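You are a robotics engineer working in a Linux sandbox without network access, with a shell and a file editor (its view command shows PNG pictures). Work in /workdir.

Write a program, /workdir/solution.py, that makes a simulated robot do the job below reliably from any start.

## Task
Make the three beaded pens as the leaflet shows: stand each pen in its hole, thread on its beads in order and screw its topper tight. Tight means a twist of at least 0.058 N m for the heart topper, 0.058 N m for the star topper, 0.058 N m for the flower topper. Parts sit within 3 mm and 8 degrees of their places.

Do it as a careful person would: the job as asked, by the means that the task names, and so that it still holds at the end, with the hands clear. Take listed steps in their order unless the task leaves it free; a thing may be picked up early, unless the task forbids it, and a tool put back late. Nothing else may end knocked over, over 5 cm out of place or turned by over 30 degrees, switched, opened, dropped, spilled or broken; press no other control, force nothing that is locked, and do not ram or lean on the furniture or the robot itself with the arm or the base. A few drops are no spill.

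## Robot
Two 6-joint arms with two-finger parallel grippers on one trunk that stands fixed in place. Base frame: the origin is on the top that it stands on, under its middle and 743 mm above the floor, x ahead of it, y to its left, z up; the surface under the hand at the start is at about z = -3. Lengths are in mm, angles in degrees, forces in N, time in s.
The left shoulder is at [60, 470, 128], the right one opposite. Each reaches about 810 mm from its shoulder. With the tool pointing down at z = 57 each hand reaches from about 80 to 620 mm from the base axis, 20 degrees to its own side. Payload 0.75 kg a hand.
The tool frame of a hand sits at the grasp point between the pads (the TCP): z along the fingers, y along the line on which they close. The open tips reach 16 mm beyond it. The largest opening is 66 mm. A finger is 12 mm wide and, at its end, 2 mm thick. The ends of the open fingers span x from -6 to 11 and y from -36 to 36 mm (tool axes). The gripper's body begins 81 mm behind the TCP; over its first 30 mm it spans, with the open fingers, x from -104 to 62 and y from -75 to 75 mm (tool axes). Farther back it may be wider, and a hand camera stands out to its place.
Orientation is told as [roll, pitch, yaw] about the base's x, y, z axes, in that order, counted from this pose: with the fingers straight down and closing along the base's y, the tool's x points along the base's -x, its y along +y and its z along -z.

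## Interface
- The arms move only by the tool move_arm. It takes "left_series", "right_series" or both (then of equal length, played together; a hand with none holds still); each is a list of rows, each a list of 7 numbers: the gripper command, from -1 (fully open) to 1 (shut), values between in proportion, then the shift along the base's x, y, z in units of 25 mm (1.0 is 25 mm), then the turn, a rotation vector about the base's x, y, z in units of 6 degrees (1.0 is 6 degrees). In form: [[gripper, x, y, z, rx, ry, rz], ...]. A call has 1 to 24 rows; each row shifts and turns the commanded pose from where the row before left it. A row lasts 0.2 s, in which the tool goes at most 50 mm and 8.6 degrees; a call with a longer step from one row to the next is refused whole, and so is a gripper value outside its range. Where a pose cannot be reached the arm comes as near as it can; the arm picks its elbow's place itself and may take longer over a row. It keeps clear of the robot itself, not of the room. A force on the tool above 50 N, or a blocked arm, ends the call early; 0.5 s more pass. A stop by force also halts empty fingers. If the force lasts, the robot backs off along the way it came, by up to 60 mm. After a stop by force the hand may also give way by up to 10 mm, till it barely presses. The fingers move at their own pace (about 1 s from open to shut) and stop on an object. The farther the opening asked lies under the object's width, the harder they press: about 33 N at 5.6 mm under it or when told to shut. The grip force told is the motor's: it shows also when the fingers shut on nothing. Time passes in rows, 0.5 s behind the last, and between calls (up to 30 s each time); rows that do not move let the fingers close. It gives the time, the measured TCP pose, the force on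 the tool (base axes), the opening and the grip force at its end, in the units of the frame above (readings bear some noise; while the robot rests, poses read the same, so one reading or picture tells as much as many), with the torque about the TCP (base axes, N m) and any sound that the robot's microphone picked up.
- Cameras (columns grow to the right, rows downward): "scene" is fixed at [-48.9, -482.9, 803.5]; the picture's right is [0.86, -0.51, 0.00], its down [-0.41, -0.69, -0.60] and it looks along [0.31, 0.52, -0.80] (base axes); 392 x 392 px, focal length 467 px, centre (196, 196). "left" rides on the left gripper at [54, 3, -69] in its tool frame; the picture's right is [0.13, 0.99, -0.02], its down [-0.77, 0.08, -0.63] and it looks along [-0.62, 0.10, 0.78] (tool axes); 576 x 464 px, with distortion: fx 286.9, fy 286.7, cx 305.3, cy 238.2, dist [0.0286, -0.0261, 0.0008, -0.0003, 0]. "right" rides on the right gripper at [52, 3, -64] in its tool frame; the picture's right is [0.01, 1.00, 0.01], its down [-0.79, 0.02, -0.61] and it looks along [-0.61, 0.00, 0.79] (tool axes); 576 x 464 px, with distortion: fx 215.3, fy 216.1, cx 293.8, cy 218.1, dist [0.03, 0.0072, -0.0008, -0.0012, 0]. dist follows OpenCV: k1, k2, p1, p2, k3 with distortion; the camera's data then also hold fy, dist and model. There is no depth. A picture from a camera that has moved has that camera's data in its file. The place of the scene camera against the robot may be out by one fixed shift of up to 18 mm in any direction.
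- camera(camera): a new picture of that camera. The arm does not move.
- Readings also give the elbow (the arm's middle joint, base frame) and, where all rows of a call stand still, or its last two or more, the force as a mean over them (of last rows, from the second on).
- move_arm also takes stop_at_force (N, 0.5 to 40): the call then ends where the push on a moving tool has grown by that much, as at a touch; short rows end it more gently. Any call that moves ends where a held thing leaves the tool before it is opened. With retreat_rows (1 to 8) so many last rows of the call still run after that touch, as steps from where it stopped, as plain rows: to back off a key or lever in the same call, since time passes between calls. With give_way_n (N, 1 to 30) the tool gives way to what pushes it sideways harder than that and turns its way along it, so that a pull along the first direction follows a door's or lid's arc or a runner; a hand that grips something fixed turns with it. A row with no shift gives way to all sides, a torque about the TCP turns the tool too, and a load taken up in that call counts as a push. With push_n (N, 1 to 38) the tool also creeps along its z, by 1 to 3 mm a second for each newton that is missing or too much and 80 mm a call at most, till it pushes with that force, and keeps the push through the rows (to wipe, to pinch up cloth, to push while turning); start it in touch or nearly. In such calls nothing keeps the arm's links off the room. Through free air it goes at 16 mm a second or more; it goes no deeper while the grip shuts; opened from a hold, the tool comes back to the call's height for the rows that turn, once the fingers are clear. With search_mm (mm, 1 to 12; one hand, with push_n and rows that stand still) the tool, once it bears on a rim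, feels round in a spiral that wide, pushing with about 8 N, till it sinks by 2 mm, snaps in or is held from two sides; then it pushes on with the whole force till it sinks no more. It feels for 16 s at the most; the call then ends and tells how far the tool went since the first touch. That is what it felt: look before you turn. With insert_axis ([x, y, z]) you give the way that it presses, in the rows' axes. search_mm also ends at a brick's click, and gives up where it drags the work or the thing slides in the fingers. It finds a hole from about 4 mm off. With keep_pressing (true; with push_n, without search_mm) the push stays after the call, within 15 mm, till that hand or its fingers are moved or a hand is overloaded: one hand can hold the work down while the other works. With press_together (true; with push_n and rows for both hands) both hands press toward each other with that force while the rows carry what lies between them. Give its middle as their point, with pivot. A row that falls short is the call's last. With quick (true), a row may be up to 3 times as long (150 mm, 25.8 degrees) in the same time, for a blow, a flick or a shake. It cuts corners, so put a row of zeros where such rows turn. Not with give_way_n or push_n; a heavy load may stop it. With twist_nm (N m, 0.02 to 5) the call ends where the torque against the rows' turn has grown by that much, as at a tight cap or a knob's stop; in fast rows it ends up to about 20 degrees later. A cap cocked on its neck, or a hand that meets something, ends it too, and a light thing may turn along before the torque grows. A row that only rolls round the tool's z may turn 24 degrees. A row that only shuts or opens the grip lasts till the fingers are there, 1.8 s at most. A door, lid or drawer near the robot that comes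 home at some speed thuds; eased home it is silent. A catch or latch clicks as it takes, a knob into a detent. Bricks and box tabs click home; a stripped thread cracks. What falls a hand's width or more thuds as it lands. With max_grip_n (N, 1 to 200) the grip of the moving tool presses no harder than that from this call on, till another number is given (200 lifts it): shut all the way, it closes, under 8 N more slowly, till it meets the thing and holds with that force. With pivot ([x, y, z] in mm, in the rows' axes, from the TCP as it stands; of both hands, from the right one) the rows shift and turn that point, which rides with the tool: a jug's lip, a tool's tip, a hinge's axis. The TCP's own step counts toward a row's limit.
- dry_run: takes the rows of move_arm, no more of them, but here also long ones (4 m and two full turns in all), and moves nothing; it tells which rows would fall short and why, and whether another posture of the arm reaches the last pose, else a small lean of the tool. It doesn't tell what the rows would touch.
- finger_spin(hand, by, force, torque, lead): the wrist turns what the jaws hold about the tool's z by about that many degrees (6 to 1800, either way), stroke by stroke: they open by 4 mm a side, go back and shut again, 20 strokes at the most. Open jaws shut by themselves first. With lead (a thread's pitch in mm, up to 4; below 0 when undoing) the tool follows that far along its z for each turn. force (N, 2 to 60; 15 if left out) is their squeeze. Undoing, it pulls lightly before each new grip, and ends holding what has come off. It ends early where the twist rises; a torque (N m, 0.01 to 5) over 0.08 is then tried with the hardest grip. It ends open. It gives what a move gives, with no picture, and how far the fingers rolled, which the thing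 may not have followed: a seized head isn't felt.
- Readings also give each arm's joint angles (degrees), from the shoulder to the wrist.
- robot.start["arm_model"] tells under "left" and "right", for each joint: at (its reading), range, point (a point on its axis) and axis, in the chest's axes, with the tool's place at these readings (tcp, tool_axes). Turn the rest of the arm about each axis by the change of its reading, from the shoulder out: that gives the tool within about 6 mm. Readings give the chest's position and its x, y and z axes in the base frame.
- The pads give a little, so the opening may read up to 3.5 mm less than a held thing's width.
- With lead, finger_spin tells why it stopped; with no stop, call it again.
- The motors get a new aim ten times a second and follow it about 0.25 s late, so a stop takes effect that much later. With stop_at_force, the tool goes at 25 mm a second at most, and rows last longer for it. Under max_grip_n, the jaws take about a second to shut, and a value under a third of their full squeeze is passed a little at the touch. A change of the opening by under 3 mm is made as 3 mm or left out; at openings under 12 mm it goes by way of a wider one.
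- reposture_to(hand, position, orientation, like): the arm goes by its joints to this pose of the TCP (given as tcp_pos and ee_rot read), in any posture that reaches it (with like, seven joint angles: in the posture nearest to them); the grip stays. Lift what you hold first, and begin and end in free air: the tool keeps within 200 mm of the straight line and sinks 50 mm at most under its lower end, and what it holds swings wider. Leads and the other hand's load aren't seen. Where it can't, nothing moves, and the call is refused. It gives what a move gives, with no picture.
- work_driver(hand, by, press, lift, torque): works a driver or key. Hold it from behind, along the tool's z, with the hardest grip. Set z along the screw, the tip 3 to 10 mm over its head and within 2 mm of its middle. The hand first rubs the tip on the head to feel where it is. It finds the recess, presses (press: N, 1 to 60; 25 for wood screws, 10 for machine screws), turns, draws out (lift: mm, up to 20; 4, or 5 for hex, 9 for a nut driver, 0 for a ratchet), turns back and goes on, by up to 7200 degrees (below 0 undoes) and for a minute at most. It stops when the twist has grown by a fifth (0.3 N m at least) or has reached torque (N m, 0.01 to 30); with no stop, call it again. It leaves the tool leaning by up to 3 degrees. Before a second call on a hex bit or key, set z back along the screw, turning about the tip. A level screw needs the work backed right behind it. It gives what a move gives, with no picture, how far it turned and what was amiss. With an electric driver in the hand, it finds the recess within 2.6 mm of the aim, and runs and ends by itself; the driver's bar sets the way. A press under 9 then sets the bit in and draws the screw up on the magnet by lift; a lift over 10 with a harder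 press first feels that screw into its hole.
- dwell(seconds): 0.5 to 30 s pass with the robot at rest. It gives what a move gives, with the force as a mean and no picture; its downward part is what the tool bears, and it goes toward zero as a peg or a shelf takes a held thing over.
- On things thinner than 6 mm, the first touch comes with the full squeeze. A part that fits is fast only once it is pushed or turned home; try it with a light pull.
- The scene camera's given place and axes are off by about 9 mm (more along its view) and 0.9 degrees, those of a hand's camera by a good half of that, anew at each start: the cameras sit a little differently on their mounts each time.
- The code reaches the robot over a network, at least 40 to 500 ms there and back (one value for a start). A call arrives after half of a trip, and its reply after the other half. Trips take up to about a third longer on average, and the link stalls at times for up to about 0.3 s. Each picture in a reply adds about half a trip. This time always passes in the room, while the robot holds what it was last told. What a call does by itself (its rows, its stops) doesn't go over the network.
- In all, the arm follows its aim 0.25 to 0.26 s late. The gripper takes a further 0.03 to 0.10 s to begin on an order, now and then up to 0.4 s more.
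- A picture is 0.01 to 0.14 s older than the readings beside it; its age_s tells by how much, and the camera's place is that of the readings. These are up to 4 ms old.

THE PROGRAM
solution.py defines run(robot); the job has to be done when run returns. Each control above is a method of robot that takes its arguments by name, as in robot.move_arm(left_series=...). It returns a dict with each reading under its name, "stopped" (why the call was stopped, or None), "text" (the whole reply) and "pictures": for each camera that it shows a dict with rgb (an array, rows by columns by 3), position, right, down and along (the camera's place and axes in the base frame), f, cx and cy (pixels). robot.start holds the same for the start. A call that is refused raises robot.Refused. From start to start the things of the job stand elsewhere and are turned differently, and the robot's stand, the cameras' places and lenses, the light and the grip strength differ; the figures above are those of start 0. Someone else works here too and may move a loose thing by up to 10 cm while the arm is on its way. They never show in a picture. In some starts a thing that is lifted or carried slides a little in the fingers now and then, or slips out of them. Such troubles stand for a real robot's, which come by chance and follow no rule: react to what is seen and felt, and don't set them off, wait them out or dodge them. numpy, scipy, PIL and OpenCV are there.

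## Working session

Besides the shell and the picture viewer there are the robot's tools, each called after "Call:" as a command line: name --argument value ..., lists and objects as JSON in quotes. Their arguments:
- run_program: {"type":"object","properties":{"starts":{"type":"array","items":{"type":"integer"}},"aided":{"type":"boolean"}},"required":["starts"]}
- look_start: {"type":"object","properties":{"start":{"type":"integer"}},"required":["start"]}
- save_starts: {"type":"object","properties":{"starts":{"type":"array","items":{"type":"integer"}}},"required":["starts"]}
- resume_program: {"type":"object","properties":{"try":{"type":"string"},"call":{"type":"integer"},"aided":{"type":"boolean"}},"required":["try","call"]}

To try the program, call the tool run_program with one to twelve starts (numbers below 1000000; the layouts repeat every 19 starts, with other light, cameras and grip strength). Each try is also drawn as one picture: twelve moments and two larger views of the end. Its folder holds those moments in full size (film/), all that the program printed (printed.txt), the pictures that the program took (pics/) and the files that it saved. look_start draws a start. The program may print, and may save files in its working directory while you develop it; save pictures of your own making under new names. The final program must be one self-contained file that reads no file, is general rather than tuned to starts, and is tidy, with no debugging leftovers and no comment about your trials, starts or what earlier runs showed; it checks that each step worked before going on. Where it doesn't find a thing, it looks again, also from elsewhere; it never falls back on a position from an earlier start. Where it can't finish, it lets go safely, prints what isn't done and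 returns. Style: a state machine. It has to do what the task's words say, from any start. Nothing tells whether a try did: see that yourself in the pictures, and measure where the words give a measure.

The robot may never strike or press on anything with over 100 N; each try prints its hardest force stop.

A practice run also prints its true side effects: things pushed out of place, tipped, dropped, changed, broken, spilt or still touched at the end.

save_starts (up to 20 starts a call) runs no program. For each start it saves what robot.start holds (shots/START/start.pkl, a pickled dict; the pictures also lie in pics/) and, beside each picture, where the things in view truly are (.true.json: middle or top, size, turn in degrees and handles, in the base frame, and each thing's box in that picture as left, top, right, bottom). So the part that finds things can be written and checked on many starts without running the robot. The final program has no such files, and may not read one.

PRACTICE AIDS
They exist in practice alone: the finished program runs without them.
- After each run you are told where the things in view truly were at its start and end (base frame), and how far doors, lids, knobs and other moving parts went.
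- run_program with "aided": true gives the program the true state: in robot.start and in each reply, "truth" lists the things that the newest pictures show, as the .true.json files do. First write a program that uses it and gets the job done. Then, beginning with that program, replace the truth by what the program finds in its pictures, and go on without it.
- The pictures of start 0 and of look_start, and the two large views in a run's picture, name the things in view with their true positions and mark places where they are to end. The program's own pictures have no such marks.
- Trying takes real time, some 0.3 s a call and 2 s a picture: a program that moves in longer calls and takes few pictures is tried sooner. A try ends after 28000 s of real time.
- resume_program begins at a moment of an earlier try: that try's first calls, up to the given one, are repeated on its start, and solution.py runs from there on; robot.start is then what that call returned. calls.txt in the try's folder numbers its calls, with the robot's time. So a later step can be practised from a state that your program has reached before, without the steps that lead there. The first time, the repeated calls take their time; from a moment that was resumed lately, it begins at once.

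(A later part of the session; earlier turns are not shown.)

```bash
cd /workdir && python3 -c "
import json,pickle
import numpy as np
from collections import defaultdict
T=defaultdict(list)
for s in range(19):
    d=json.load(open(f'shots/{s}/pics/000_scene.true.json'))
    for t in d['things']:
        T[t['name']].append((s,t))
print(sorted(T))
for n in ['white bead','yellow bead']:
    print(n)
    print('  ',' '.join(f\"{s}:({t['centre'][0]:.0f},{t['centre'][1]:.0f},{t['centre'][2]:.0f})\"+(f\"T{t['tilt']}\" if t['tilt'] else '') for s,t in T[n]))
print(T['teal t-shirt'])
for s in range(19):
    d=pickle.load(open(f'shots/{s}/start.pkl','rb'))
    print(s,d['left_tcp_pos'],d['right_tcp_pos'],[ (d['pictures'][c]['f'],d['pictures'][c]['rgb'].shape[:2]) for c in ('left','right','scene')], d['pictures']['scene']['position'])
"
```

```text
['blue bead', 'flower topper', 'heart topper', 'pen kit board', 'pen stand', 'pink bead', 'pink pen', 'purple bead', 'purple pen', 'red bead', 'star topper', 'teal bead', 'teal pen', 'teal t-shirt', 'white bead', 'yellow bead']
white bead
   0:(230,-261,20) 0:(441,24,20) 0:(272,-64,20) 1:(253,-327,17) 1:(433,-205,6)T114 1:(251,-72,17) 2:(89,-43,7) 2:(331,-17,19) 2:(105,-120,7) 3:(259,-255,17) 3:(419,-172,17) 3:(233,-108,17) 4:(146,64,8) 4:(326,-36,19) 4:(258,-115,19) 5:(374,-265,1) 5:(408,-55,13) 5:(299,-114,13) 6:(184,-141,1) 6:(358,-202,13) 6:(204,-248,1) 7:(229,-146,20) 7:(446,-142,9)T143 7:(141,-190,8) 8:(145,-68,4) 8:(460,-5,4) 8:(188,-46,4) 9:(152,-26,1) 9:(427,-109,13) 9:(164,-107,1) 10:(240,-238,17) 10:(441,82,17) 10:(321,-149,17) 11:(299,-200,15) 11:(474,-16,3)T114 11:(339,-260,15) 12:(238,-96,15) 12:(455,-211,3)T114 12:(266,-226,15) 13:(182,-347,4) 13:(409,-44,15) 13:(297,-278,15) 14:(110,-85,7) 14:(354,-185,18) 14:(190,-168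,18) 15:(247,-280,12) 15:(376,-142,12) 15:(103,-141,0) 16:(130,-135,4) 16:(406,-115,15) 16:(172,-112,4) 17:(164,-322,13) 17:(346,-148,13) 17:(137,-167,1) 18:(182,-113,20) 18:(424,-135,7) 18:(108,-151,7)
yellow bead
   0:(401,-120,20) 1:(376,-55,17) 2:(346,-205,7) 3:(442,-24,4) 4:(398,-16,8) 5:(424,15,13) 6:(462,-58,1) 7:(382,-178,20) 8:(415,-196,17) 9:(422,116,13) 10:(451,-89,17) 11:(420,-42,15) 12:(407,-112,15) 13:(462,-187,4)T114 14:(429,18,7)T133 15:(415,-199,0) 16:(427,-84,4) 17:(289,-232,13) 18:(367,-134,20)
[(2, {'name': 'teal t-shirt', 'centre': [341.0, 462.0, 34.0], 'corners': [[385.0, 544.0, 9.0], [237.0, 537.0, 3.0], [307.0, 364.0, 5.0], [439.0, 392.0, 6.0]], 'top_z': 127.0, 'own_corners': [[261.0, 472.0, 0.0], [338.0, 485.0, 0.0], [351.0, 363.0, 0.0], [285.0, 539.0, 1.0]], 'lies_open': 0.17, 'neck': [429.0, 403.0, 0.0], 'box': [94, 92, 173, 150]}), (17, {'name': 'teal t-shirt', 'centre': [396.0, 458.0, 27.0], 'corners': [[439.0, 540.0, 2.0], [292.0, 531.0, -4.0], [362.0, 359.0, -2.0], [494.0, 388.0, -1.0]], 'top_z': 120.0, 'own_corners': [[316.0, 467.0, -7.0], [392.0, 481.0, -7.0], [407.0, 359.0, -7.0], [340.0, 534.0, -6.0]], 'lies_open': 0.17, 'neck': [485.0, 400.0, -7.0], 'box': [85, 47, 162, 106]})]
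0 [344.3, 83.7, 236.7] [381.6, -265.5, 238.4] [(286.9, (464, 576)), (215.3, (464, 576)), (467.2, (392, 392))] [ -48.9 -482.9  803.5]
1 [346.9, 74.4, 234.0] [370.2, -337.6, 261.6] [(260.3, (464, 576)), (233.0, (464, 576)), (523.2, (392, 392))] [-67.2 434.  782.9]
2 [396.8, 470.9, 286.5] [305.9, -286.7, 288.8] [(257.9, (464, 576)), (259.7, (464, 576)), (420.3, (392, 392))] [-249.7 -545.3  686.6]
3 [349.4, 62.3, 233.6] [298.1, -192.3, 290.3] [(261.6, (464, 576)), (254.8, (464, 576)), (503.3, (392, 392))] [-248.1 -527.4  496.1]
4 [314.9, 162.4, 235.7] [319.6, -153.6, 287.1] [(241.1, (464, 576)), (240.9, (464, 576)), (538.5, (392, 392))] [-251.6  742.9  949.8]
5 [339.5, 245.5, 261.6] [344.7, -82.7, 229.5] [(241.8, (464, 576)), (214.9, (464, 576)), (427.8, (392, 392))] [-160.1  473.4  733.5]
6 [334.7, 117.2, 258.4] [290.2, -203.7, 271.6] [(267.1, (464, 576)), (222.0, (464, 576)), (482.2, (392, 392))] [-208.9  561.2  418.1]
7 [280.7, 75.4, 282.8] [404.3, -292.9, 237.7] [(215.1, (464, 576)), (223.7, (464, 576)), (436.5, (392, 392))] [-155.1  352.2  831.3]
8 [344.1, 88.3, 234.8] [330.8, -256.5, 271.7] [(254.5, (464, 576)), (202.7, (464, 576)), (478.1, (392, 392))] [ -85.9 -438.1  838.1]
9 [325.5, 139.5, 230.5] [313.9, -164.1, 231.6] [(199.2, (464, 576)), (241.0, (464, 576)), (453.5, (392, 392))] [140.2 466.  796.5]
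10 [305.1, 181.1, 260.3] [280.2, -75.2, 274.5] [(253.7, (464, 576)), (226.4, (464, 576)), (484.3, (392, 392))] [-15.9  68.8 967.5]
11 [337.1, 111.4, 232.2] [317.1, -158.4, 233.0] [(241.9, (464, 576)), (232.7, (464, 576)), (390.2, (392, 392))] [-223.4  439.2  607.6]
12 [337.8, 108.1, 231.3] [307.0, -177.1, 259.8] [(251.7, (464, 576)), (253.8, (464, 576)), (538.5, (392, 392))] [ -54.7  297.5 1243.3]
13 [352.0, 46.1, 230.2] [377.6, -262.7, 232.4] [(206.6, (464, 576)), (250.2, (464, 576)), (538.5, (392, 392))] [-196.3  447.7  580.1]
14 [348.9, 64.6, 234.2] [311.2, -169.5, 278.0] [(243.7, (464, 576)), (267.9, (464, 576)), (493.7, (392, 392))] [-195.6 -504.4  710.7]
15 [348.3, 65.8, 227.7] [383.9, -307.7, 229.4] [(236.2, (464, 576)), (260.5, (464, 576)), (411.4, (392, 392))] [-238.6 -684.9  596.3]
16 [283.1, 64.0, 270.3] [315.1, -161.4, 233.5] [(250.7, (464, 576)), (235.5, (464, 576)), (441.1, (392, 392))] [ -1.6 -56.4 966.4]
17 [394.9, 469.7, 203.9] [290.0, -302.2, 346.8] [(231.9, (464, 576)), (240.9, (464, 576)), (382.8, (392, 392))] [-122.3 -375.6  878.2]
18 [342.1, 91.8, 236.4] [322.9, -146.3, 238.2] [(262.2, (464, 576)), (220.4, (464, 576)), (465.2, (392, 392))] [-285.9 -388.3  708.9]
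```

```bash
cd /workdir && python3 -c "
import pickle,cv2,numpy as np
ims=[]
for s in [1,2,3,4,5,7]:
    d=pickle.load(open(f'shots/{s}/start.pkl','rb'))
    ims.append(np.array(d['pictures']['left']['rgb'])[::-1,::-1,::-1])
cv2.imwrite(f'tmp/l.png',np.vstack([np.hstack(ims[i*3:i*3+3]) for i in range(2)]))
"
```

```text
(no output)
```

View /workdir/tmp/l.png

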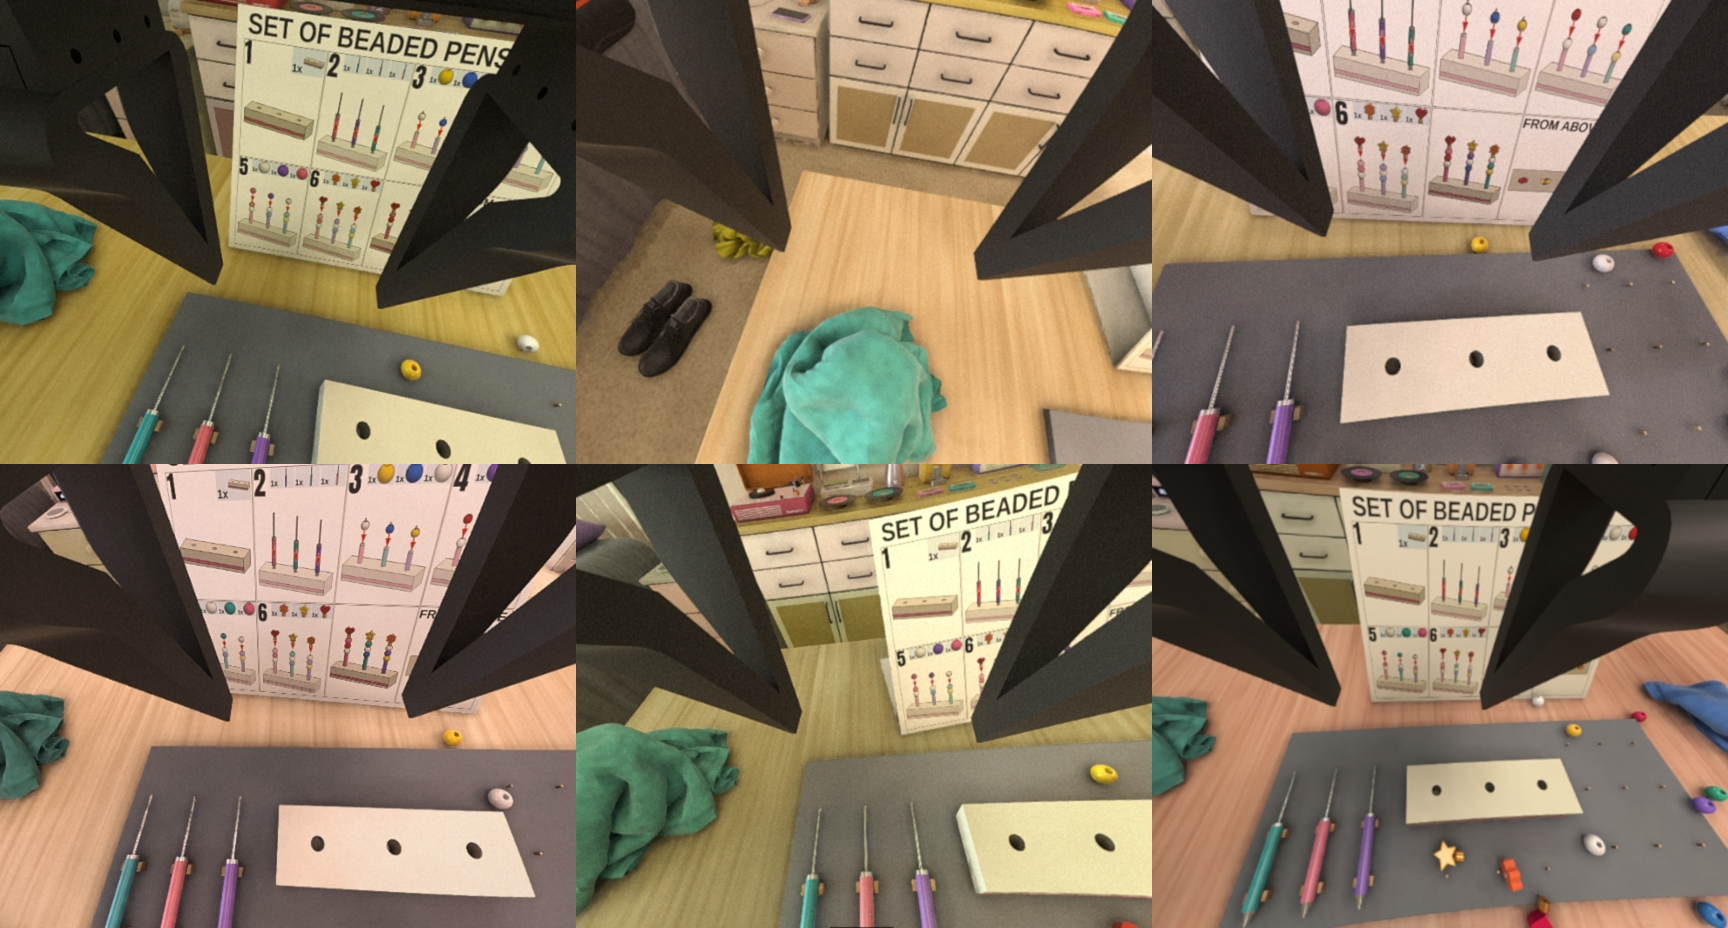

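Call:
save_starts --starts '[19,20,21,22,23,38,39,57,76,95]'

```text
shots/19: start.pkl, pics/000_scene.true.json, pics/000_right.true.json, pics/000_left.true.json
shots/20: start.pkl, pics/000_scene.true.json, pics/000_right.true.json, pics/000_left.true.json
shots/21: start.pkl, pics/000_scene.true.json, pics/000_right.true.json, pics/000_left.true.json
shots/22: start.pkl, pics/000_scene.true.json, pics/000_right.true.json, pics/000_left.true.json
shots/23: start.pkl, pics/000_scene.true.json, pics/000_right.true.json, pics/000_left.true.json
shots/38: start.pkl, pics/000_scene.true.json, pics/000_right.true.json, pics/000_left.true.json
shots/39: start.pkl, pics/000_scene.true.json, pics/000_right.true.json, pics/000_left.true.json
shots/57: start.pkl, pics/000_scene.true.json, pics/000_right.true.json, pics/000_left.true.json
shots/76: start.pkl, pics/000_scene.true.json, pics/000_right.true.json, pics/000_left.true.json
shots/95: start.pkl, pics/000_scene.true.json, pics/000_right.true.json, pics/000_left.true.json
```

```bash
cd /workdir && mkdir -p exp && cat > exp/base.py <<'EOF'
import numpy as np, cv2, time, pickle
from scipy.spatial.transform import Rotation as Rot
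R0=np.diag([-1.,1.,-1.])
def rpy2R(r): return Rot.from_euler('xyz',r,degrees=True).as_matrix()@R0
def R2rpy(R): return Rot.from_matrix(R@R0).as_euler('xyz',degrees=True)
class X:
    def __init__(s,robot):
        s.r=robot; s.last=robot.start; s.log=[]
        s.cmd={h:(np.array(s.last[h+'_tcp_pos'],float),rpy2R(s.last[h+'_ee_rot'])) for h in('left','right')}
        s.g={'left':-1,'right':-1}
        s.rec('start',robot.start)
    def rec(s,tag,rep,**kw):
        d={k:v for k,v in rep.items() if k not in('left','right','scene')}
        d['tag']=tag; d['cmd']={h:(p.copy(),R.copy()) for h,(p,R) in s.cmd.items()}; d.update(kw)
        s.log.append(d)
        if 'left_tcp_pos' in rep: s.last=rep
        return rep
    def save(s,n='log.pkl'): pickle.dump(s.log,open(n,'wb'))
    def go(s,h,p=None,R=None,g=None,v=30,w=7,still=0,**kw):
        p0,Rc=s.cmd[h]
        p=p0 if p is None else np.array(p,float); R=Rc if R is None else R
        if g is not None: s.g[h]=g
        rv=np.degrees(Rot.from_matrix(R@Rc.T).as_rotvec())
        n=max(1,int(np.ceil(max(np.linalg.norm(p-p0)/v,np.linalg.norm(rv)/w))))
        rows=[[float(s.g[h])]+list(map(float,(p-p0)/n/25))+list(map(float,rv/n/6))]*n+[[float(s.g[h])]+[0]*6]*still
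        s.cmd[h]=(p,R)
        for i in range(0,len(rows),24):
            t=time.time()
            rep=s.rec('move',s.r.move_arm(**{h+'_series':rows[i:i+24]},**kw),hand=h)
            if rep['stopped']: print('STOP',rep['stopped'])
        return rep
    def cam(s,c,tag=''):
        return s.rec('cam',s.r.camera(camera=c),note=tag,cam=c)
EOF
cat > exp/e1.py <<'EOF'
def run(robot):
    x=X(robot)
    t=time.time()
    r=x.go('right',[300,-200,200]); print(time.time()-t, r.keys(), r['text'], r['pictures'].keys())
    t=time.time()
    r=x.cam('right'); print(time.time()-t, r.keys(), r['text'])
    print(r.get('truth'))
    for g in (-0.5,0,0.5,1):
        r=x.go('right',g=g,still=3); print(r['right_gripper_width'],r['right_tcp_pos'])
        x.cam('right','g%s'%g)
    x.go('right',g=-1)
    print(robot.dry_run(right_series=[[-1,0,20,0,0,0,0]]))
    for ax in range(3):
        for sg in (1,-1):
            for i in range(10):
                p=x.cmd['right'][0].copy(); p[ax]+=sg*1.0
                r=x.go('right',p)
                print(p,r['right_tcp_pos'],r['right_ee_rot'],r['right_joint angles'],r['right_force'],r['t'])
    r=x.go('left',[330,100,150],rpy2R([0,0,0])); print(r['text']); x.cam('left')
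    r=x.go('left',[370,160,60],rpy2R([0,0,0])); print(r['text']); x.cam('left')
    r=x.go('left',[280,160,60],rpy2R([0,0,0])); print(r['text']); x.cam('left')
    r=x.go('left',[330,100,250],rpy2R([0,0,0]))
    r=x.go('left',[420,30,270],rpy2R([0,-50,0])); print(r['text']); x.cam('left')
    r=x.go('left',[330,200,250],rpy2R([0,0,0]))
    for p in ([180,-197,45],[180,-55,45],[290,-204,55]):
        x.go('right',np.array(p)+[0,0,40]); r=x.go('right',p); print(r['text']); x.cam('right'); x.go('right',np.array(p)+[0,0,40])
    x.cam('scene')
    x.save()
EOF
cat exp/base.py exp/e1.py > solution.py
```

```text
(no output)
```

Call:
run_program --starts '[0]' --aided true

```text
start 0: the program ran to its end; ended at 85 s after 95 calls; force stops 0; side effects: none; picture: runs/004_start0/film.png
truly, at the start (base frame, mm): pink pen middle [311.0, 182.0, 25.0], turned -92.0 degrees; white bead middle [230.0, -261.0, 20.0], turned -2.0 degrees; red bead middle [354.0, -315.0, 20.0], turned 25.0 degrees; pink bead middle [169.0, -64.0, 7.0], turned -93.0 degrees; purple pen middle [309.0, 126.0, 25.0], turned -92.0 degrees; blue bead middle [153.0, -289.0, 7.0], turned -149.0 degrees; white bead middle [441.0, 24.0, 20.0], turned 5.0 degrees; purple bead middle [198.0, -118.0, 7.0], turned 102.0 degrees; teal pen middle [313.0, 238.0, 25.0], turned -92.0 degrees; yellow bead middle [401.0, -120.0, 20.0], turned 160.0 degrees; teal bead middle [275.0, -204.0, 20.0], turned -23.0 degrees; white bead middle [272.0, -64.0, 20.0], turned -142.0 degrees; heart topper middle [165.0, -197.0, 4.0], turned 141.0 degrees; star topper middle [161.0, 51.0, 4.0], turned -112.0 degrees; flower topper middle [144.0, -48.0, 4.0], turned 99.0 degrees; pen stand middle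 [331.0, -37.0, 32.0], turned -92.0 degrees
truly, at the end (base frame, mm): pink pen middle [311.0, 182.0, 25.0], turned -92.0 degrees; white bead middle [230.0, -261.0, 20.0], turned -2.0 degrees; pink bead middle [169.0, -64.0, 7.0], turned -93.0 degrees; purple pen middle [309.0, 126.0, 25.0], turned -92.0 degrees; blue bead middle [153.0, -289.0, 7.0], turned -149.0 degrees; white bead middle [441.0, 24.0, 20.0], turned 5.0 degrees; purple bead middle [198.0, -118.0, 7.0], turned 102.0 degrees; teal pen middle [313.0, 238.0, 25.0], turned -92.0 degrees; yellow bead middle [401.0, -120.0, 20.0], turned 160.0 degrees; teal bead middle [275.0, -204.0, 20.0], turned -23.0 degrees; white bead middle [272.0, -64.0, 20.0], turned -142.0 degrees; heart topper middle [165.0, -197.0, 4.0], turned 141.0 degrees; star topper middle [161.0, 51.0, 4.0], turned -112.0 degrees; flower topper middle [144.0, -48.0, 4.0], turned 99.0 degrees; pen stand middle [331.0, -37.0, 32.0], turned -92.0 degrees; pen kit board middle [331.0, -37.0, 10.0], turned -92.0 degrees
, 3.7]
right_moment: [-0.26, 0.34, -0.02]
right_gripper_width: 65.9
right_grip_force: 0.1
right_joint angles: [48.6, 1.9, 0.0, 93.9, -0.1, 85.8, 48.6]
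right_elbow: [106.0, -417.9, 426.0]
left joints allow a turn about the tool's z of: [240.0, -100.0]
chest position: [0.0, 0.0, 128.1]
chest axes: [[1.0, 0.0, 0.0], [0.0, 1.0, 0.0], [0.0, 0.0, 1.0]]
t: 75.6
left_tcp_pos: [332.3, 196.0, 246.6]
left_ee_rot: [0.0, 0.5, 0.0]
left_force: [11.8, -12.4, 5.5]
left_moment: [-0.15, -0.26, 0.05]
left_gripper_width: 65.9
left_grip_force: 0.0
left_joint angles: [45.0, 5.7, 0.0, 79.4, 0.4, 95.3, 45.0]
left_elbow: [123.0, 407.1, 421.0]
right_tcp_pos: [178.3, -197.4, 53.5]
right_ee_rot: [0.1, -0.3, 0.0]
right_force: [1.2, 1.3, 7.1]
right_moment: [-0.27, 0.22, 0.0]
right_gripper_width: 65.9
right_grip_force: 0.1
right_joint angles: [66.7, -1.2, 0.0, 127.1, -0.3, 53.8, 66.8]
right_elbow: [81.0, -421.0, 429.1]
right joints allow a turn about the tool's z of: [100.0, -240.0]
chest position: [0.0, 0.0, 128.1]
chest axes: [[1.0, 0.0, 0.0], [0.0, 1.0, 0.0], [0.0, 0.0, 1.0]]
t: 79.5
left_tcp_pos: [332.3, 196.1, 246.6]
left_ee_rot: [0.1, 0.5, 0.0]
left_force: [10.9, -12.4, 5.1]
left_moment: [-0.15, -0.28, 0.06]
left_gripper_width: 65.9
left_grip_force: 0.1
left_joint angles: [45.0, 5.6, 0.0, 79.4, 0.4, 95.3, 45.0]
left_elbow: [123.0, 407.1, 421.0]
right_tcp_pos: [180.0, -56.5, 50.9]
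right_ee_rot: [-0.1, -0.3, -0.1]
right_force: [1.5, 2.9, 5.9]
right_moment: [-0.28, 0.16, -0.01]
right_gripper_width: 65.9
right_grip_force: 0.1
right_joint angles: [74.0, 21.1, 0.0, 95.9, -0.3, 63.0, 74.1]
right_elbow: [105.1, -313.2, 386.7]
right joints allow a turn about the tool's z of: [100.0, -250.0]
chest position: [0.0, 0.0, 128.1]
chest axes: [[1.0, 0.0, 0.0], [0.0, 1.0, 0.0], [0.0, 0.0, 1.0]]
t: 83.8
left_tcp_pos: [332.3, 196.1, 246.6]
left_ee_rot: [0.1, 0.5, 0.0]
left_force: [11.7, -11.2, 5.3]
left_moment: [-0.14, -0.23, 0.05]
left_gripper_width: 65.9
left_grip_force: 0.0
left_joint angles: [45.0, 5.6, 0.0, 79.4, 0.4, 95.3, 45.0]
left_elbow: [123.0, 407.1, 421.0]
right_tcp_pos: [287.9, -204.8, 62.6]
right_ee_rot: [0.1, -0.4, 0.0]
right_force: [1.5, 1.1, 6.5]
right_moment: [-0.3, 0.16, 0.04]
right_gripper_width: 65.9
right_grip_force: 0.0
right_joint angles: [49.5, 6.5, 0.0, 115.0, -0.3, 58.2, 49.6]
right_elbow: [120.9, -398.9, 419.0]
right joints allow a turn about the tool's z of: [120.0, -220.0]
chest position: [0.0, 0.0, 128.1]
chest axes: [[1.0, 0.0, 0.0], [0.0, 1.0, 0.0], [0.0, 0.0, 1.0]]
```

```bash
cd /workdir && python3 -c "
import json
for s in [0,19,38,57,76,95,1,20,39]:
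    d=json.load(open(f'shots/{s}/pics/000_scene.true.json'))
    print(s,' '.join(f\"{t['name'].replace(' bead','').replace(' topper','')}:({t['centre'][0]:.0f},{t['centre'][1]:.0f},{t['centre'][2]:.0f})T{t['tilt']}\"+(str(t['size'][0]) if 'stand' in t['name'] else '') for t in sorted(d['things'],key=lambda t:t['name']) if 'tilt' in t))
"
```

```text
0 blue:(153,-289,7)T0 flower:(144,-48,4)T90 heart:(165,-197,4)T90 pen stand:(331,-37,32)T0223.0 pink:(169,-64,7)T66 pink pen:(311,182,25)T90 purple:(198,-118,7)T0 purple pen:(309,126,25)T90 red:(354,-315,20)T0 star:(161,51,4)T90 teal:(275,-204,20)T0 teal pen:(313,238,25)T90 white:(230,-261,20)T0 white:(441,24,20)T0 white:(272,-64,20)T0 yellow:(401,-120,20)T0
19 blue:(153,-289,7)T0 flower:(145,-49,4)T90 heart:(168,-194,4)T90 pen stand:(331,-37,32)T0223.0 pink:(178,-75,7)T114 pink pen:(311,182,25)T90 purple:(198,-118,7)T0 purple pen:(309,126,25)T90 red:(354,-315,20)T0 star:(165,49,4)T90 teal:(275,-204,20)T0 teal pen:(313,238,25)T90 white:(230,-261,20)T0 white:(441,24,20)T0 white:(272,-64,20)T0 yellow:(401,-120,20)T0
38 blue:(153,-289,7)T0 flower:(151,-49,4)T90 heart:(170,-193,4)T90 pen stand:(331,-37,32)T0223.0 pink:(182,-73,7)T114 pink pen:(311,182,25)T90 purple:(197,-117,7)T0 purple pen:(309,126,25)T90 red:(354,-315,20)T0 star:(162,50,4)T90 teal:(275,-204,20)T0 teal pen:(313,238,25)T90 white:(230,-261,20)T0 white:(441,24,20)T0 white:(272,-64,20)T0 yellow:(401,-120,20)T0
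57 blue:(153,-289,7)T0 flower:(144,-46,4)T90 heart:(167,-196,4)T90 pen stand:(331,-37,32)T0223.0 pink:(172,-77,7)T133 pink pen:(311,182,25)T90 purple:(201,-116,7)T47 purple pen:(309,126,25)T90 red:(354,-315,20)T0 star:(164,49,4)T90 teal:(275,-204,20)T0 teal pen:(313,238,25)T90 white:(230,-261,20)T0 white:(441,24,20)T0 white:(272,-64,20)T0 yellow:(401,-120,20)T0
76 blue:(153,-289,7)T0 flower:(152,-51,4)T90 heart:(169,-193,4)T90 pen stand:(331,-37,32)T0223.0 pink:(184,-80,7)T114 pink pen:(311,182,25)T90 purple:(199,-119,7)T0 purple pen:(309,126,25)T90 red:(354,-315,20)T0 star:(162,50,4)T90 teal:(275,-204,20)T0 teal pen:(313,238,25)T90 white:(230,-261,20)T0 white:(441,24,20)T0 white:(272,-64,20)T0 yellow:(401,-120,20)T0
95 blue:(153,-289,7)T0 flower:(143,-47,4)T90 heart:(168,-195,4)T90 pen stand:(331,-37,32)T0223.0 pink:(166,-95,7)T114 pink pen:(311,182,25)T90 purple:(202,-120,7)T0 purple pen:(309,126,25)T90 red:(354,-315,20)T0 star:(163,50,4)T90 teal:(275,-204,20)T0 teal pen:(313,238,25)T90 white:(230,-261,20)T0 white:(441,24,20)T0 white:(272,-64,20)T0 yellow:(401,-120,20)T0
1 blue:(295,-380,6)T0 flower:(184,-302,3)T90 heart:(133,-96,3)T90 pen stand:(311,-60,29)T0200.0 pink:(132,-160,6)T0 pink pen:(292,137,22)T90 purple:(207,-184,17)T0 purple pen:(290,86,22)T90 red:(420,-312,6)T0 star:(79,32,3)T90 teal:(245,-172,17)T0 teal pen:(294,187,22)T90 white:(253,-327,17)T0 white:(433,-205,6)T114 white:(251,-72,17)T0 yellow:(376,-55,17)T0
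20 blue:(295,-380,6)T0 flower:(181,-300,3)T90 heart:(133,-95,3)T90 pen stand:(311,-60,29)T0200.0 pink:(132,-160,6)T0 pink pen:(292,136,22)T90 purple:(207,-185,17)T0 purple pen:(290,86,22)T90 red:(419,-313,6)T0 star:(80,32,3)T90 teal:(245,-172,17)T0 teal pen:(294,187,22)T90 white:(253,-327,17)T0 white:(444,-232,6)T133 white:(251,-72,17)T0 yellow:(376,-55,17)T0
39 blue:(295,-380,6)T0 flower:(181,-299,3)T90 heart:(133,-97,3)T90 pen kit board:(311,-60,9)T0 pen stand:(311,-60,29)T0200.0 pink:(132,-160,6)T0 pink pen:(292,136,22)T90 purple:(207,-185,17)T0 purple pen:(290,86,22)T90 red:(417,-317,6)T55 star:(80,26,3)T90 teal:(245,-172,17)T0 teal pen:(294,187,22)T90 white:(426,-195,6)T133 white:(251,-72,17)T0 yellow:(376,-55,17)T0
```

```bash
cd /workdir; ls runs/004_start0 runs/004_start0/pics | head -50; cut -c1-330 runs/004_start0/printed.txt | head -92
```

```text
runs/004_start0:
calls.txt
film
film.png
log.pkl
pics
printed.txt
solution.py

runs/004_start0/pics:
000_left.json
000_left.png
000_right.json
000_right.png
000_scene.json
000_scene.png
002_right.json
002_right.png
004_right.json
004_right.png
007_right.json
007_right.png
009_right.json
009_right.png
011_right.json
011_right.png
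085_left.json
085_left.png
087_left.json
087_left.png
089_left.json
089_left.png
093_left.json
093_left.png
098_right.json
098_right.png
102_right.json
102_right.png
107_right.json
107_right.png
110_scene.json
110_scene.png
0.9884071350097656 dict_keys(['stopped', 'text', 't', 'left_tcp_pos', 'left_ee_rot', 'left_force', 'left_moment', 'left_gripper_width', 'left_grip_force', 'left_joint angles', 'left_elbow', 'right_tcp_pos', 'right_ee_rot', 'right_force', 'right_moment', 'right_gripper_width', 'right_grip_force', 'right_joint angles', 'right_elbo
left_tcp_pos: [344.7, 83.2, 236.7]
left_ee_rot: [0.6, 0.4, -0.1]
left_force: [8.7, -11.3, 8.4]
left_moment: [0.18, 0.23, -0.05]
left_gripper_width: 65.9
left_grip_force: 0.1
left_joint angles: [53.6, 27.4, 0.0, 49.2, 0.0, 104.1, 53.5]
left_elbow: [172.9, 316.0, 366.8]
right_tcp_pos: [302.5, -198.7, 194.8]
right_ee_rot: [-1.3, 1.0, 0.0]
right_force: [11.0, 11.2, 5.4]
right_moment: [-0.26, 0.24, 0.04]
right_gripper_width: 65.9
right_grip_force: 0.1
right_joint angles: [48.2, 2.2, 0.0, 93.7, 0.0, 85.7, 48.2]
right_elbow: [107.0, -416.8, 425.2]
right joints allow a turn about the tool's z of: [120.0, -220.0]
chest position: [0.0, 0.0, 128.1]
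chest axes: [[1.0, 0.0, 0.0], [0.0, 1.0, 0.0], [0.0, 0.0, 1.0]] dict_keys([])
0.6021454334259033 dict_keys(['stopped', 'text', 'taken', 'truth', 'pictures']) taken
[{'name': 'pink pen', 'centre': [311.0, 182.0, 25.0], 'size': [13.0, 13.0, 151.0], 'yaw': -92.0, 'tilt': 90, 'foot_top_z': [18.0, 32.0]}, {'name': 'white bead', 'centre': [230.0, -261.0, 20.0], 'size': [20.0, 20.0, 19.0], 'yaw': -2.0, 'tilt': 0, 'foot_top_z': [10.0, 29.0]}, {'name': 'red bead', 'centre': [354.0, -315.0, 20.0], '
50.0 [301.9, -198.5, 193.3]
33.1 [301.8, -198.4, 193.3]
16.9 [301.6, -198.3, 193.3]
0.0 [301.5, -198.2, 193.3]
{'stopped': None, 'text': 'right hand would fall short: row 1 (row 1: the arm would meet the other arm; short by 316.0 mm and 0.0 degrees; no clear posture reaches the last pose from here)', 'right hand would fall short': 'row 1 (row 1: the arm would meet the other arm; short by 316.0 mm and 0.0 degrees; no clear posture reaches
[ 301. -200.  200.] [301.2, -198.1, 193.6] [-1.3, 1.0, -0.1] [48.4, 2.2, 0.0, 94.0, -0.1, 85.5, 48.5] [9.3, 11.2, 2.4] 12.4
[ 302. -200.  200.] [301.1, -198.1, 193.7] [-1.3, 1.0, -0.1] [48.4, 2.2, 0.0, 94.0, -0.1, 85.5, 48.5] [6.5, 8.7, -0.1] 13.2
[ 303. -200.  200.] [301.7, -198.6, 193.7] [-1.3, 1.0, -0.1] [48.3, 2.2, 0.0, 94.0, -0.1, 85.5, 48.4] [4.7, 7.0, -0.9] 14.1
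[ 304. -200.  200.] [302.4, -199.1, 193.4] [-1.3, 1.0, -0.1] [48.2, 2.2, 0.0, 94.0, -0.1, 85.5, 48.3] [-0.7, 1.0, -5.7] 14.9
[ 305. -200.  200.] [303.1, -199.8, 193.7] [-1.3, 1.0, -0.1] [48.1, 2.2, 0.0, 94.0, -0.1, 85.5, 48.1] [-2.7, -0.9, -6.7] 15.7
[ 306. -200.  200.] [303.1, -199.9, 193.7] [-1.3, 1.0, -0.1] [48.0, 2.2, 0.0, 94.0, -0.1, 85.5, 48.1] [-3.1, -1.7, -6.1] 16.6
[ 307. -200.  200.] [304.2, -200.1, 194.5] [-1.2, 0.9, -0.1] [47.9, 2.2, 0.0, 93.8, -0.1, 85.5, 47.9] [-3.7, -2.5, -7.7] 17.4
[ 308. -200.  200.] [305.5, -200.3, 195.3] [-1.0, 0.8, -0.1] [47.7, 2.2, 0.0, 93.7, -0.1, 85.5, 47.8] [-4.7, -4.3, -7.5] 18.2
[ 309. -200.  200.] [305.8, -200.1, 195.8] [-1.0, 0.8, -0.1] [47.7, 2.2, 0.0, 93.6, -0.1, 85.5, 47.8] [-5.9, -4.2, -6.0] 19.0
[ 310. -200.  200.] [306.7, -200.5, 196.1] [-0.9, 0.7, -0.1] [47.6, 2.2, 0.0, 93.5, -0.1, 85.5, 47.6] [-6.1, -5.9, -7.3] 19.9
[ 309. -200.  200.] [306.7, -200.5, 196.1] [-0.9, 0.7, -0.1] [47.6, 2.2, 0.0, 93.5, -0.1, 85.5, 47.6] [-4.8, -5.7, -6.0] 20.7
[ 308. -200.  200.] [306.7, -200.5, 196.1] [-0.9, 0.7, -0.1] [47.6, 2.2, 0.0, 93.5, -0.1, 85.5, 47.6] [-1.5, -1.2, -4.1] 21.5
[ 307. -200.  200.] [306.7, -200.5, 196.1] [-0.9, 0.7, -0.1] [47.6, 2.2, 0.0, 93.5, -0.1, 85.5, 47.6] [-0.3, -0.9, -2.9] 22.4
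[ 306. -200.  200.] [306.3, -200.2, 196.1] [-0.9, 0.7, 0.0] [47.7, 2.2, 0.0, 93.5, -0.1, 85.5, 47.6] [4.6, 4.0, 0.1] 23.2
[ 305. -200.  200.] [305.8, -200.0, 195.8] [-0.9, 0.7, 0.0] [47.7, 2.2, 0.0, 93.5, -0.1, 85.5, 47.7] [6.5, 5.1, 0.8] 24.0
[ 304. -200.  200.] [304.9, -198.8, 196.1] [-0.9, 0.7, 0.0] [48.0, 2.2, 0.0, 93.5, -0.1, 85.5, 48.0] [6.3, 6.2, 0.1] 24.9
[ 303. -200.  200.] [304.8, -198.8, 196.1] [-0.9, 0.7, 0.0] [48.0, 2.2, 0.0, 93.5, -0.1, 85.5, 48.0] [8.9, 8.9, 2.3] 25.7
[ 302. -200.  200.] [303.1, -199.3, 194.3] [-1.2, 0.9, -0.1] [48.1, 2.2, 0.0, 93.8, -0.1, 85.5, 48.1] [11.2, 11.3, 4.1] 26.5
[ 301. -200.  200.] [302.2, -198.9, 194.1] [-1.2, 1.0, -0.1] [48.3, 2.1, 0.0, 94.0, -0.1, 85.5, 48.3] [12.5, 11.4, 4.0] 27.3
[ 300. -200.  200.] [301.4, -198.4, 194.7] [-1.2, 0.9, -0.1] [48.4, 2.1, 0.0, 94.0, -0.1, 85.5, 48.5] [10.8, 11.1, 3.2] 28.2
[ 300. -199.  200.] [301.4, -198.4, 194.7] [-1.2, 0.9, -0.1] [48.4, 2.1, 0.0, 94.0, -0.1, 85.5, 48.5] [11.8, 12.0, 4.2] 29.0
[ 300. -198.  200.] [300.4, -197.5, 194.4] [-1.2, 0.9, -0.1] [48.6, 2.0, 0.0, 94.0, -0.1, 85.5, 48.7] [5.3, 4.4, -1.2] 29.8
[ 300. -197.  200.] [300.4, -197.5, 194.4] [-1.2, 0.9, -0.1] [48.6, 2.0, 0.0, 94.0, -0.1, 85.5, 48.7] [5.0, 4.7, -0.1] 30.7
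[ 300. -196.  200.] [300.0, -197.2, 194.4] [-1.2, 0.9, -0.1] [48.7, 2.0, 0.0, 94.0, -0.1, 85.5, 48.7] [0.8, -1.0, -4.4] 31.5
[ 300. -195.  200.] [299.6, -196.8, 194.6] [-1.2, 0.9, 0.0] [48.8, 2.0, 0.0, 94.0, -0.1, 85.5, 48.8] [-3.5, -3.3, -6.6] 32.3
[ 300. -194.  200.] [298.4, -194.8, 195.4] [-1.1, 0.8, 0.0] [49.1, 2.0, 0.0, 93.8, -0.1, 85.5, 49.1] [-3.4, -6.2, -8.4] 33.1
[ 300. -193.  200.] [298.4, -194.7, 195.4] [-1.1, 0.8, 0.0] [49.1, 2.0, 0.0, 93.8, -0.1, 85.5, 49.1] [-4.3, -6.4, -7.5] 34.0
[ 300. -192.  200.] [299.1, -194.2, 196.7] [-0.9, 0.6, 0.0] [49.1, 2.0, 0.0, 93.5, -0.1, 85.5, 49.1] [-4.5, -6.9, -7.3] 34.8
[ 300. -191.  200.] [298.8, -192.7, 198.1] [-0.7, 0.5, 0.0] [49.3, 2.0, 0.0, 93.3, -0.1, 85.5, 49.3] [-6.1, -7.7, -7.8] 35.6
[ 300. -190.  200.] [298.5, -191.8, 199.4] [-0.6, 0.4, 0.0] [49.5, 2.0, 0.0, 93.1, -0.1, 85.6, 49.4] [-6.4, -9.0, -8.1] 36.5
[ 300. -191.  200.] [298.5, -191.8, 199.4] [-0.6, 0.4, 0.0] [49.5, 2.0, 0.0, 93.0, -0.1, 85.6, 49.4] [-4.4, -3.3, -2.8] 37.3
[ 300. -192.  200.] [298.5, -191.8, 199.4] [-0.6, 0.4, 0.0] [49.5, 2.0, 0.0, 93.0, -0.1, 85.6, 49.4] [-3.0, -2.8, -3.2] 38.1
[ 300. -193.  200.] [298.5, -191.8, 199.4] [-0.6, 0.4, 0.0] [49.5, 2.0, 0.0, 93.0, -0.1, 85.6, 49.4] [1.1, 0.8, 0.5] 39.0
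[ 300. -194.  200.] [298.9, -192.1, 199.4] [-0.6, 0.4, -0.1] [49.4, 2.0, 0.0, 93.0, -0.1, 85.6, 49.4] [2.3, 6.1, 2.4] 39.8
[ 300. -195.  200.] [299.5, -192.7, 199.2] [-0.6, 0.4, -0.1] [49.2, 2.0, 0.0, 93.1, -0.1, 85.6, 49.3] [5.4, 7.5, 5.7] 40.6
[ 300. -196.  200.] [299.6, -193.8, 198.0] [-0.8, 0.5, -0.1] [49.1, 2.0, 0.0, 93.3, -0.1, 85.6, 49.1] [7.0, 10.5, 4.5] 41.5
[ 300. -197.  200.] [300.1, -194.4, 197.8] [-0.8, 0.6, -0.1] [49.0, 2.0, 0.0, 93.3, -0.1, 85.6, 49.0] [7.1, 8.9, 3.6] 42.3
[ 300. -198.  200.] [300.5, -196.4, 196.3] [-1.0, 0.7, -0.1] [48.8, 2.1, 0.0, 93.6, -0.1, 85.6, 48.8] [8.8, 10.7, 3.6] 43.1
[ 300. -199.  200.] [299.7, -197.1, 195.1] [-1.2, 0.9, -0.1] [48.7, 2.1, 0.0, 93.9, -0.1, 85.6, 48.8] [8.1, 9.6, 3.8] 44.0
[ 300. -200.  200.] [300.3, -198.1, 194.8] [-1.2, 0.9, -0.1] [48.6, 2.0, 0.0, 94.0, -0.1, 85.6, 48.6] [10.1, 12.7, 4.2] 44.9
[ 300. -200.  201.] [300.3, -198.2, 194.8] [-1.2, 0.9, -0.1] [48.6, 2.0, 0.0, 94.0, -0.1, 85.6, 48.6] [10.8, 12.9, 4.3] 45.7
[ 300. -200.  202.] [300.3, -198.2, 194.8] [-1.2, 0.9, -0.1] [48.6, 2.0, 0.0, 94.0, -0.1, 85.6, 48.6] [7.3, 10.4, 0.5] 46.5
[ 300. -200.  203.] [300.3, -198.3, 194.8] [-1.3, 1.0, -0.1] [48.6, 2.0, 0.0, 94.0, -0.1, 85.6, 48.6] [6.7, 6.9, -2.5] 47.4
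[ 300. -200.  204.] [299.2, -199.5, 195.1] [-1.5, 1.2, -0.1] [48.6, 1.9, 0.0, 94.0, -0.1, 86.1, 48.6] [1.5, 2.3, -7.3] 48.2
[ 300. -200.  205.] [299.2, -199.5, 195.1] [-1.6, 1.2, -0.1] [48.6, 1.9, 0.0, 94.0, -0.1, 86.1, 48.6] [2.0, 2.6, -7.2] 49.0
[ 300. -200.  206.] [298.8, -199.9, 195.4] [-1.7, 1.3, -0.1] [48.6, 1.9, 0.0, 93.9, -0.1, 86.3, 48.6] [-0.6, 1.5, -9.1] 49.9
[ 300. -200.  207.] [299.3, -199.3, 197.4] [-1.6, 1.3, -0.1] [48.6, 2.0, 0.0, 93.6, -0.1, 86.6, 48.6] [-0.5, 0.4, -10.1] 50.7
[ 300. -200.  208.] [299.1, -199.4, 197.8] [-1.6, 1.3, -0.1] [48.6, 2.0, 0.0, 93.5, -0.1, 86.7, 48.6] [-0.2, 0.5, -8.7] 51.5
[ 300. -200.  209.] [299.1, -199.5, 198.0] [-1.7, 1.3, -0.1] [48.5, 2.0, 0.0, 93.4, -0.1, 86.8, 48.6] [1.0, 0.5, -8.6] 52.4
[ 300. -200.  210.] [299.2, -199.7, 199.3] [-1.7, 1.3, -0.1] [48.5, 1.9, 0.0, 93.2, -0.1, 87.0, 48.6] [0.4, 1.1, -8.2] 53.2
[ 300. -200.  209.] [299.3, -199.7, 199.3] [-1.7, 1.3, -0.1] [48.5, 1.9, 0.0, 93.2, -0.1, 87.0, 48.6] [-0.6, 0.0, -9.2] 54.0
[ 300. -200.  208.] [299.2, -199.7, 199.3] [-1.7, 1.3, -0.1] [48.6, 1.9, 0.0, 93.2, -0.1, 87.0, 48.6] [0.7, 1.3, -5.4] 54.8
[ 300. -200.  207.] [299.3, -199.6, 199.3] [-1.6, 1.3, -0.1] [48.6, 1.9, 0.0, 93.2, -0.1, 87.0, 48.6] [2.6, 3.4, -2.2] 55.7
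[ 300. -200.  206.] [299.3, -199.6, 199.3] [-1.6, 1.3, -0.1] [48.6, 1.9, 0.0, 93.2, -0.1, 87.0, 48.6] [2.9, 3.2, -3.1] 56.5
[ 300. -200.  205.] [300.0, -198.7, 199.3] [-1.4, 1.1, -0.1] [48.6, 1.9, 0.0, 93.2, -0.1, 86.7, 48.6] [6.4, 8.0, 1.6] 57.3
[ 300. -200.  204.] [300.4, -198.3, 199.1] [-1.3, 1.0, -0.1] [48.6, 1.9, 0.0, 93.2, -0.1, 86.4, 48.6] [9.7, 11.7, 5.2] 58.2
[ 300. -200.  203.] [300.0, -198.5, 197.4] [-1.3, 1.0, -0.1] [48.6, 1.9, 0.0, 93.6, -0.1, 86.2, 48.6] [10.7, 13.0, 4.9] 59.0
[ 300. -200.  202.] [300.2, -198.2, 197.4] [-1.2, 0.9, -0.1] [48.6, 1.9, 0.0, 93.6, -0.1, 86.1, 48.6] [8.9, 11.8, 5.2] 59.8
[ 300. -200.  201.] [300.3, -198.5, 196.4] [-1.3, 1.0, -0.1] [48.6, 1.9, 0.0, 93.8, -0.1, 85.9, 48.6] [8.7, 11.3, 5.5] 60.6
[ 300. -200.  200.] [300.4, -198.4, 196.1] [-1.2, 0.9, -0.1] [48.6, 1.9, 0.0, 93.9, -0.1, 85.8, 48.6] [9.8, 10.7, 4.6] 61.5
t: 62.7
left_tcp_pos: [331.7, 100.8, 143.2]
left_ee_rot: [1.3, 0.9, -0.1]
left_force: [13.2, -16.9, 1.8]
left_moment: [0.18, 0.11, -0.04]
```

```bash
cd /workdir && mkdir -p tools && cat > tools/mont.py <<'EOF'
#!/usr/bin/env python3
"""mont.py out cols scale files... : montage; hand pictures are turned upright"""
import sys,cv2,numpy as np,os
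out,cols,sc=sys.argv[1],int(sys.argv[2]),float(sys.argv[3])
crop=os.environ.get('CROP')
ims=[]
for f in sys.argv[4:]:
    im=cv2.imread(f)
    if crop:
        x0,y0,x1,y1=map(int,crop.split(',')); im=im[y0:y1,x0:x1]
    if ('left' in f or 'right' in f) and not os.environ.get('RAW'): im=im[::-1,::-1]
    im=cv2.resize(im,None,fx=sc,fy=sc,interpolation=cv2.INTER_CUBIC if sc>=1 else cv2.INTER_AREA)
    cv2.putText(im,os.path.basename(f)[:-4],(3,14),0,0.5,(0,255,255),1)
    ims.append(im)
H=max(i.shape[0] for i in ims);W=max(i.shape[1] for i in ims)
rows=(len(ims)+cols-1)//cols
M=np.zeros((rows*H,cols*W,3),np.uint8)
for k,i in enumerate(ims): M[k//cols*H:k//cols*H+i.shape[0],k%cols*W:k%cols*W+i.shape[1]]=i
cv2.imwrite(out,M)
EOF
chmod +x tools/mont.py; P=runs/004_start0/pics; tools/mont.py tmp/m.png 3 1 $P/007_right.png $P/009_right.png $P/011_right.png $P/087_left.png $P/089_left.png $P/093_left.png $P/098_right.png $P/102_right.png $P/107_right.png
```

```text
(no output)
```

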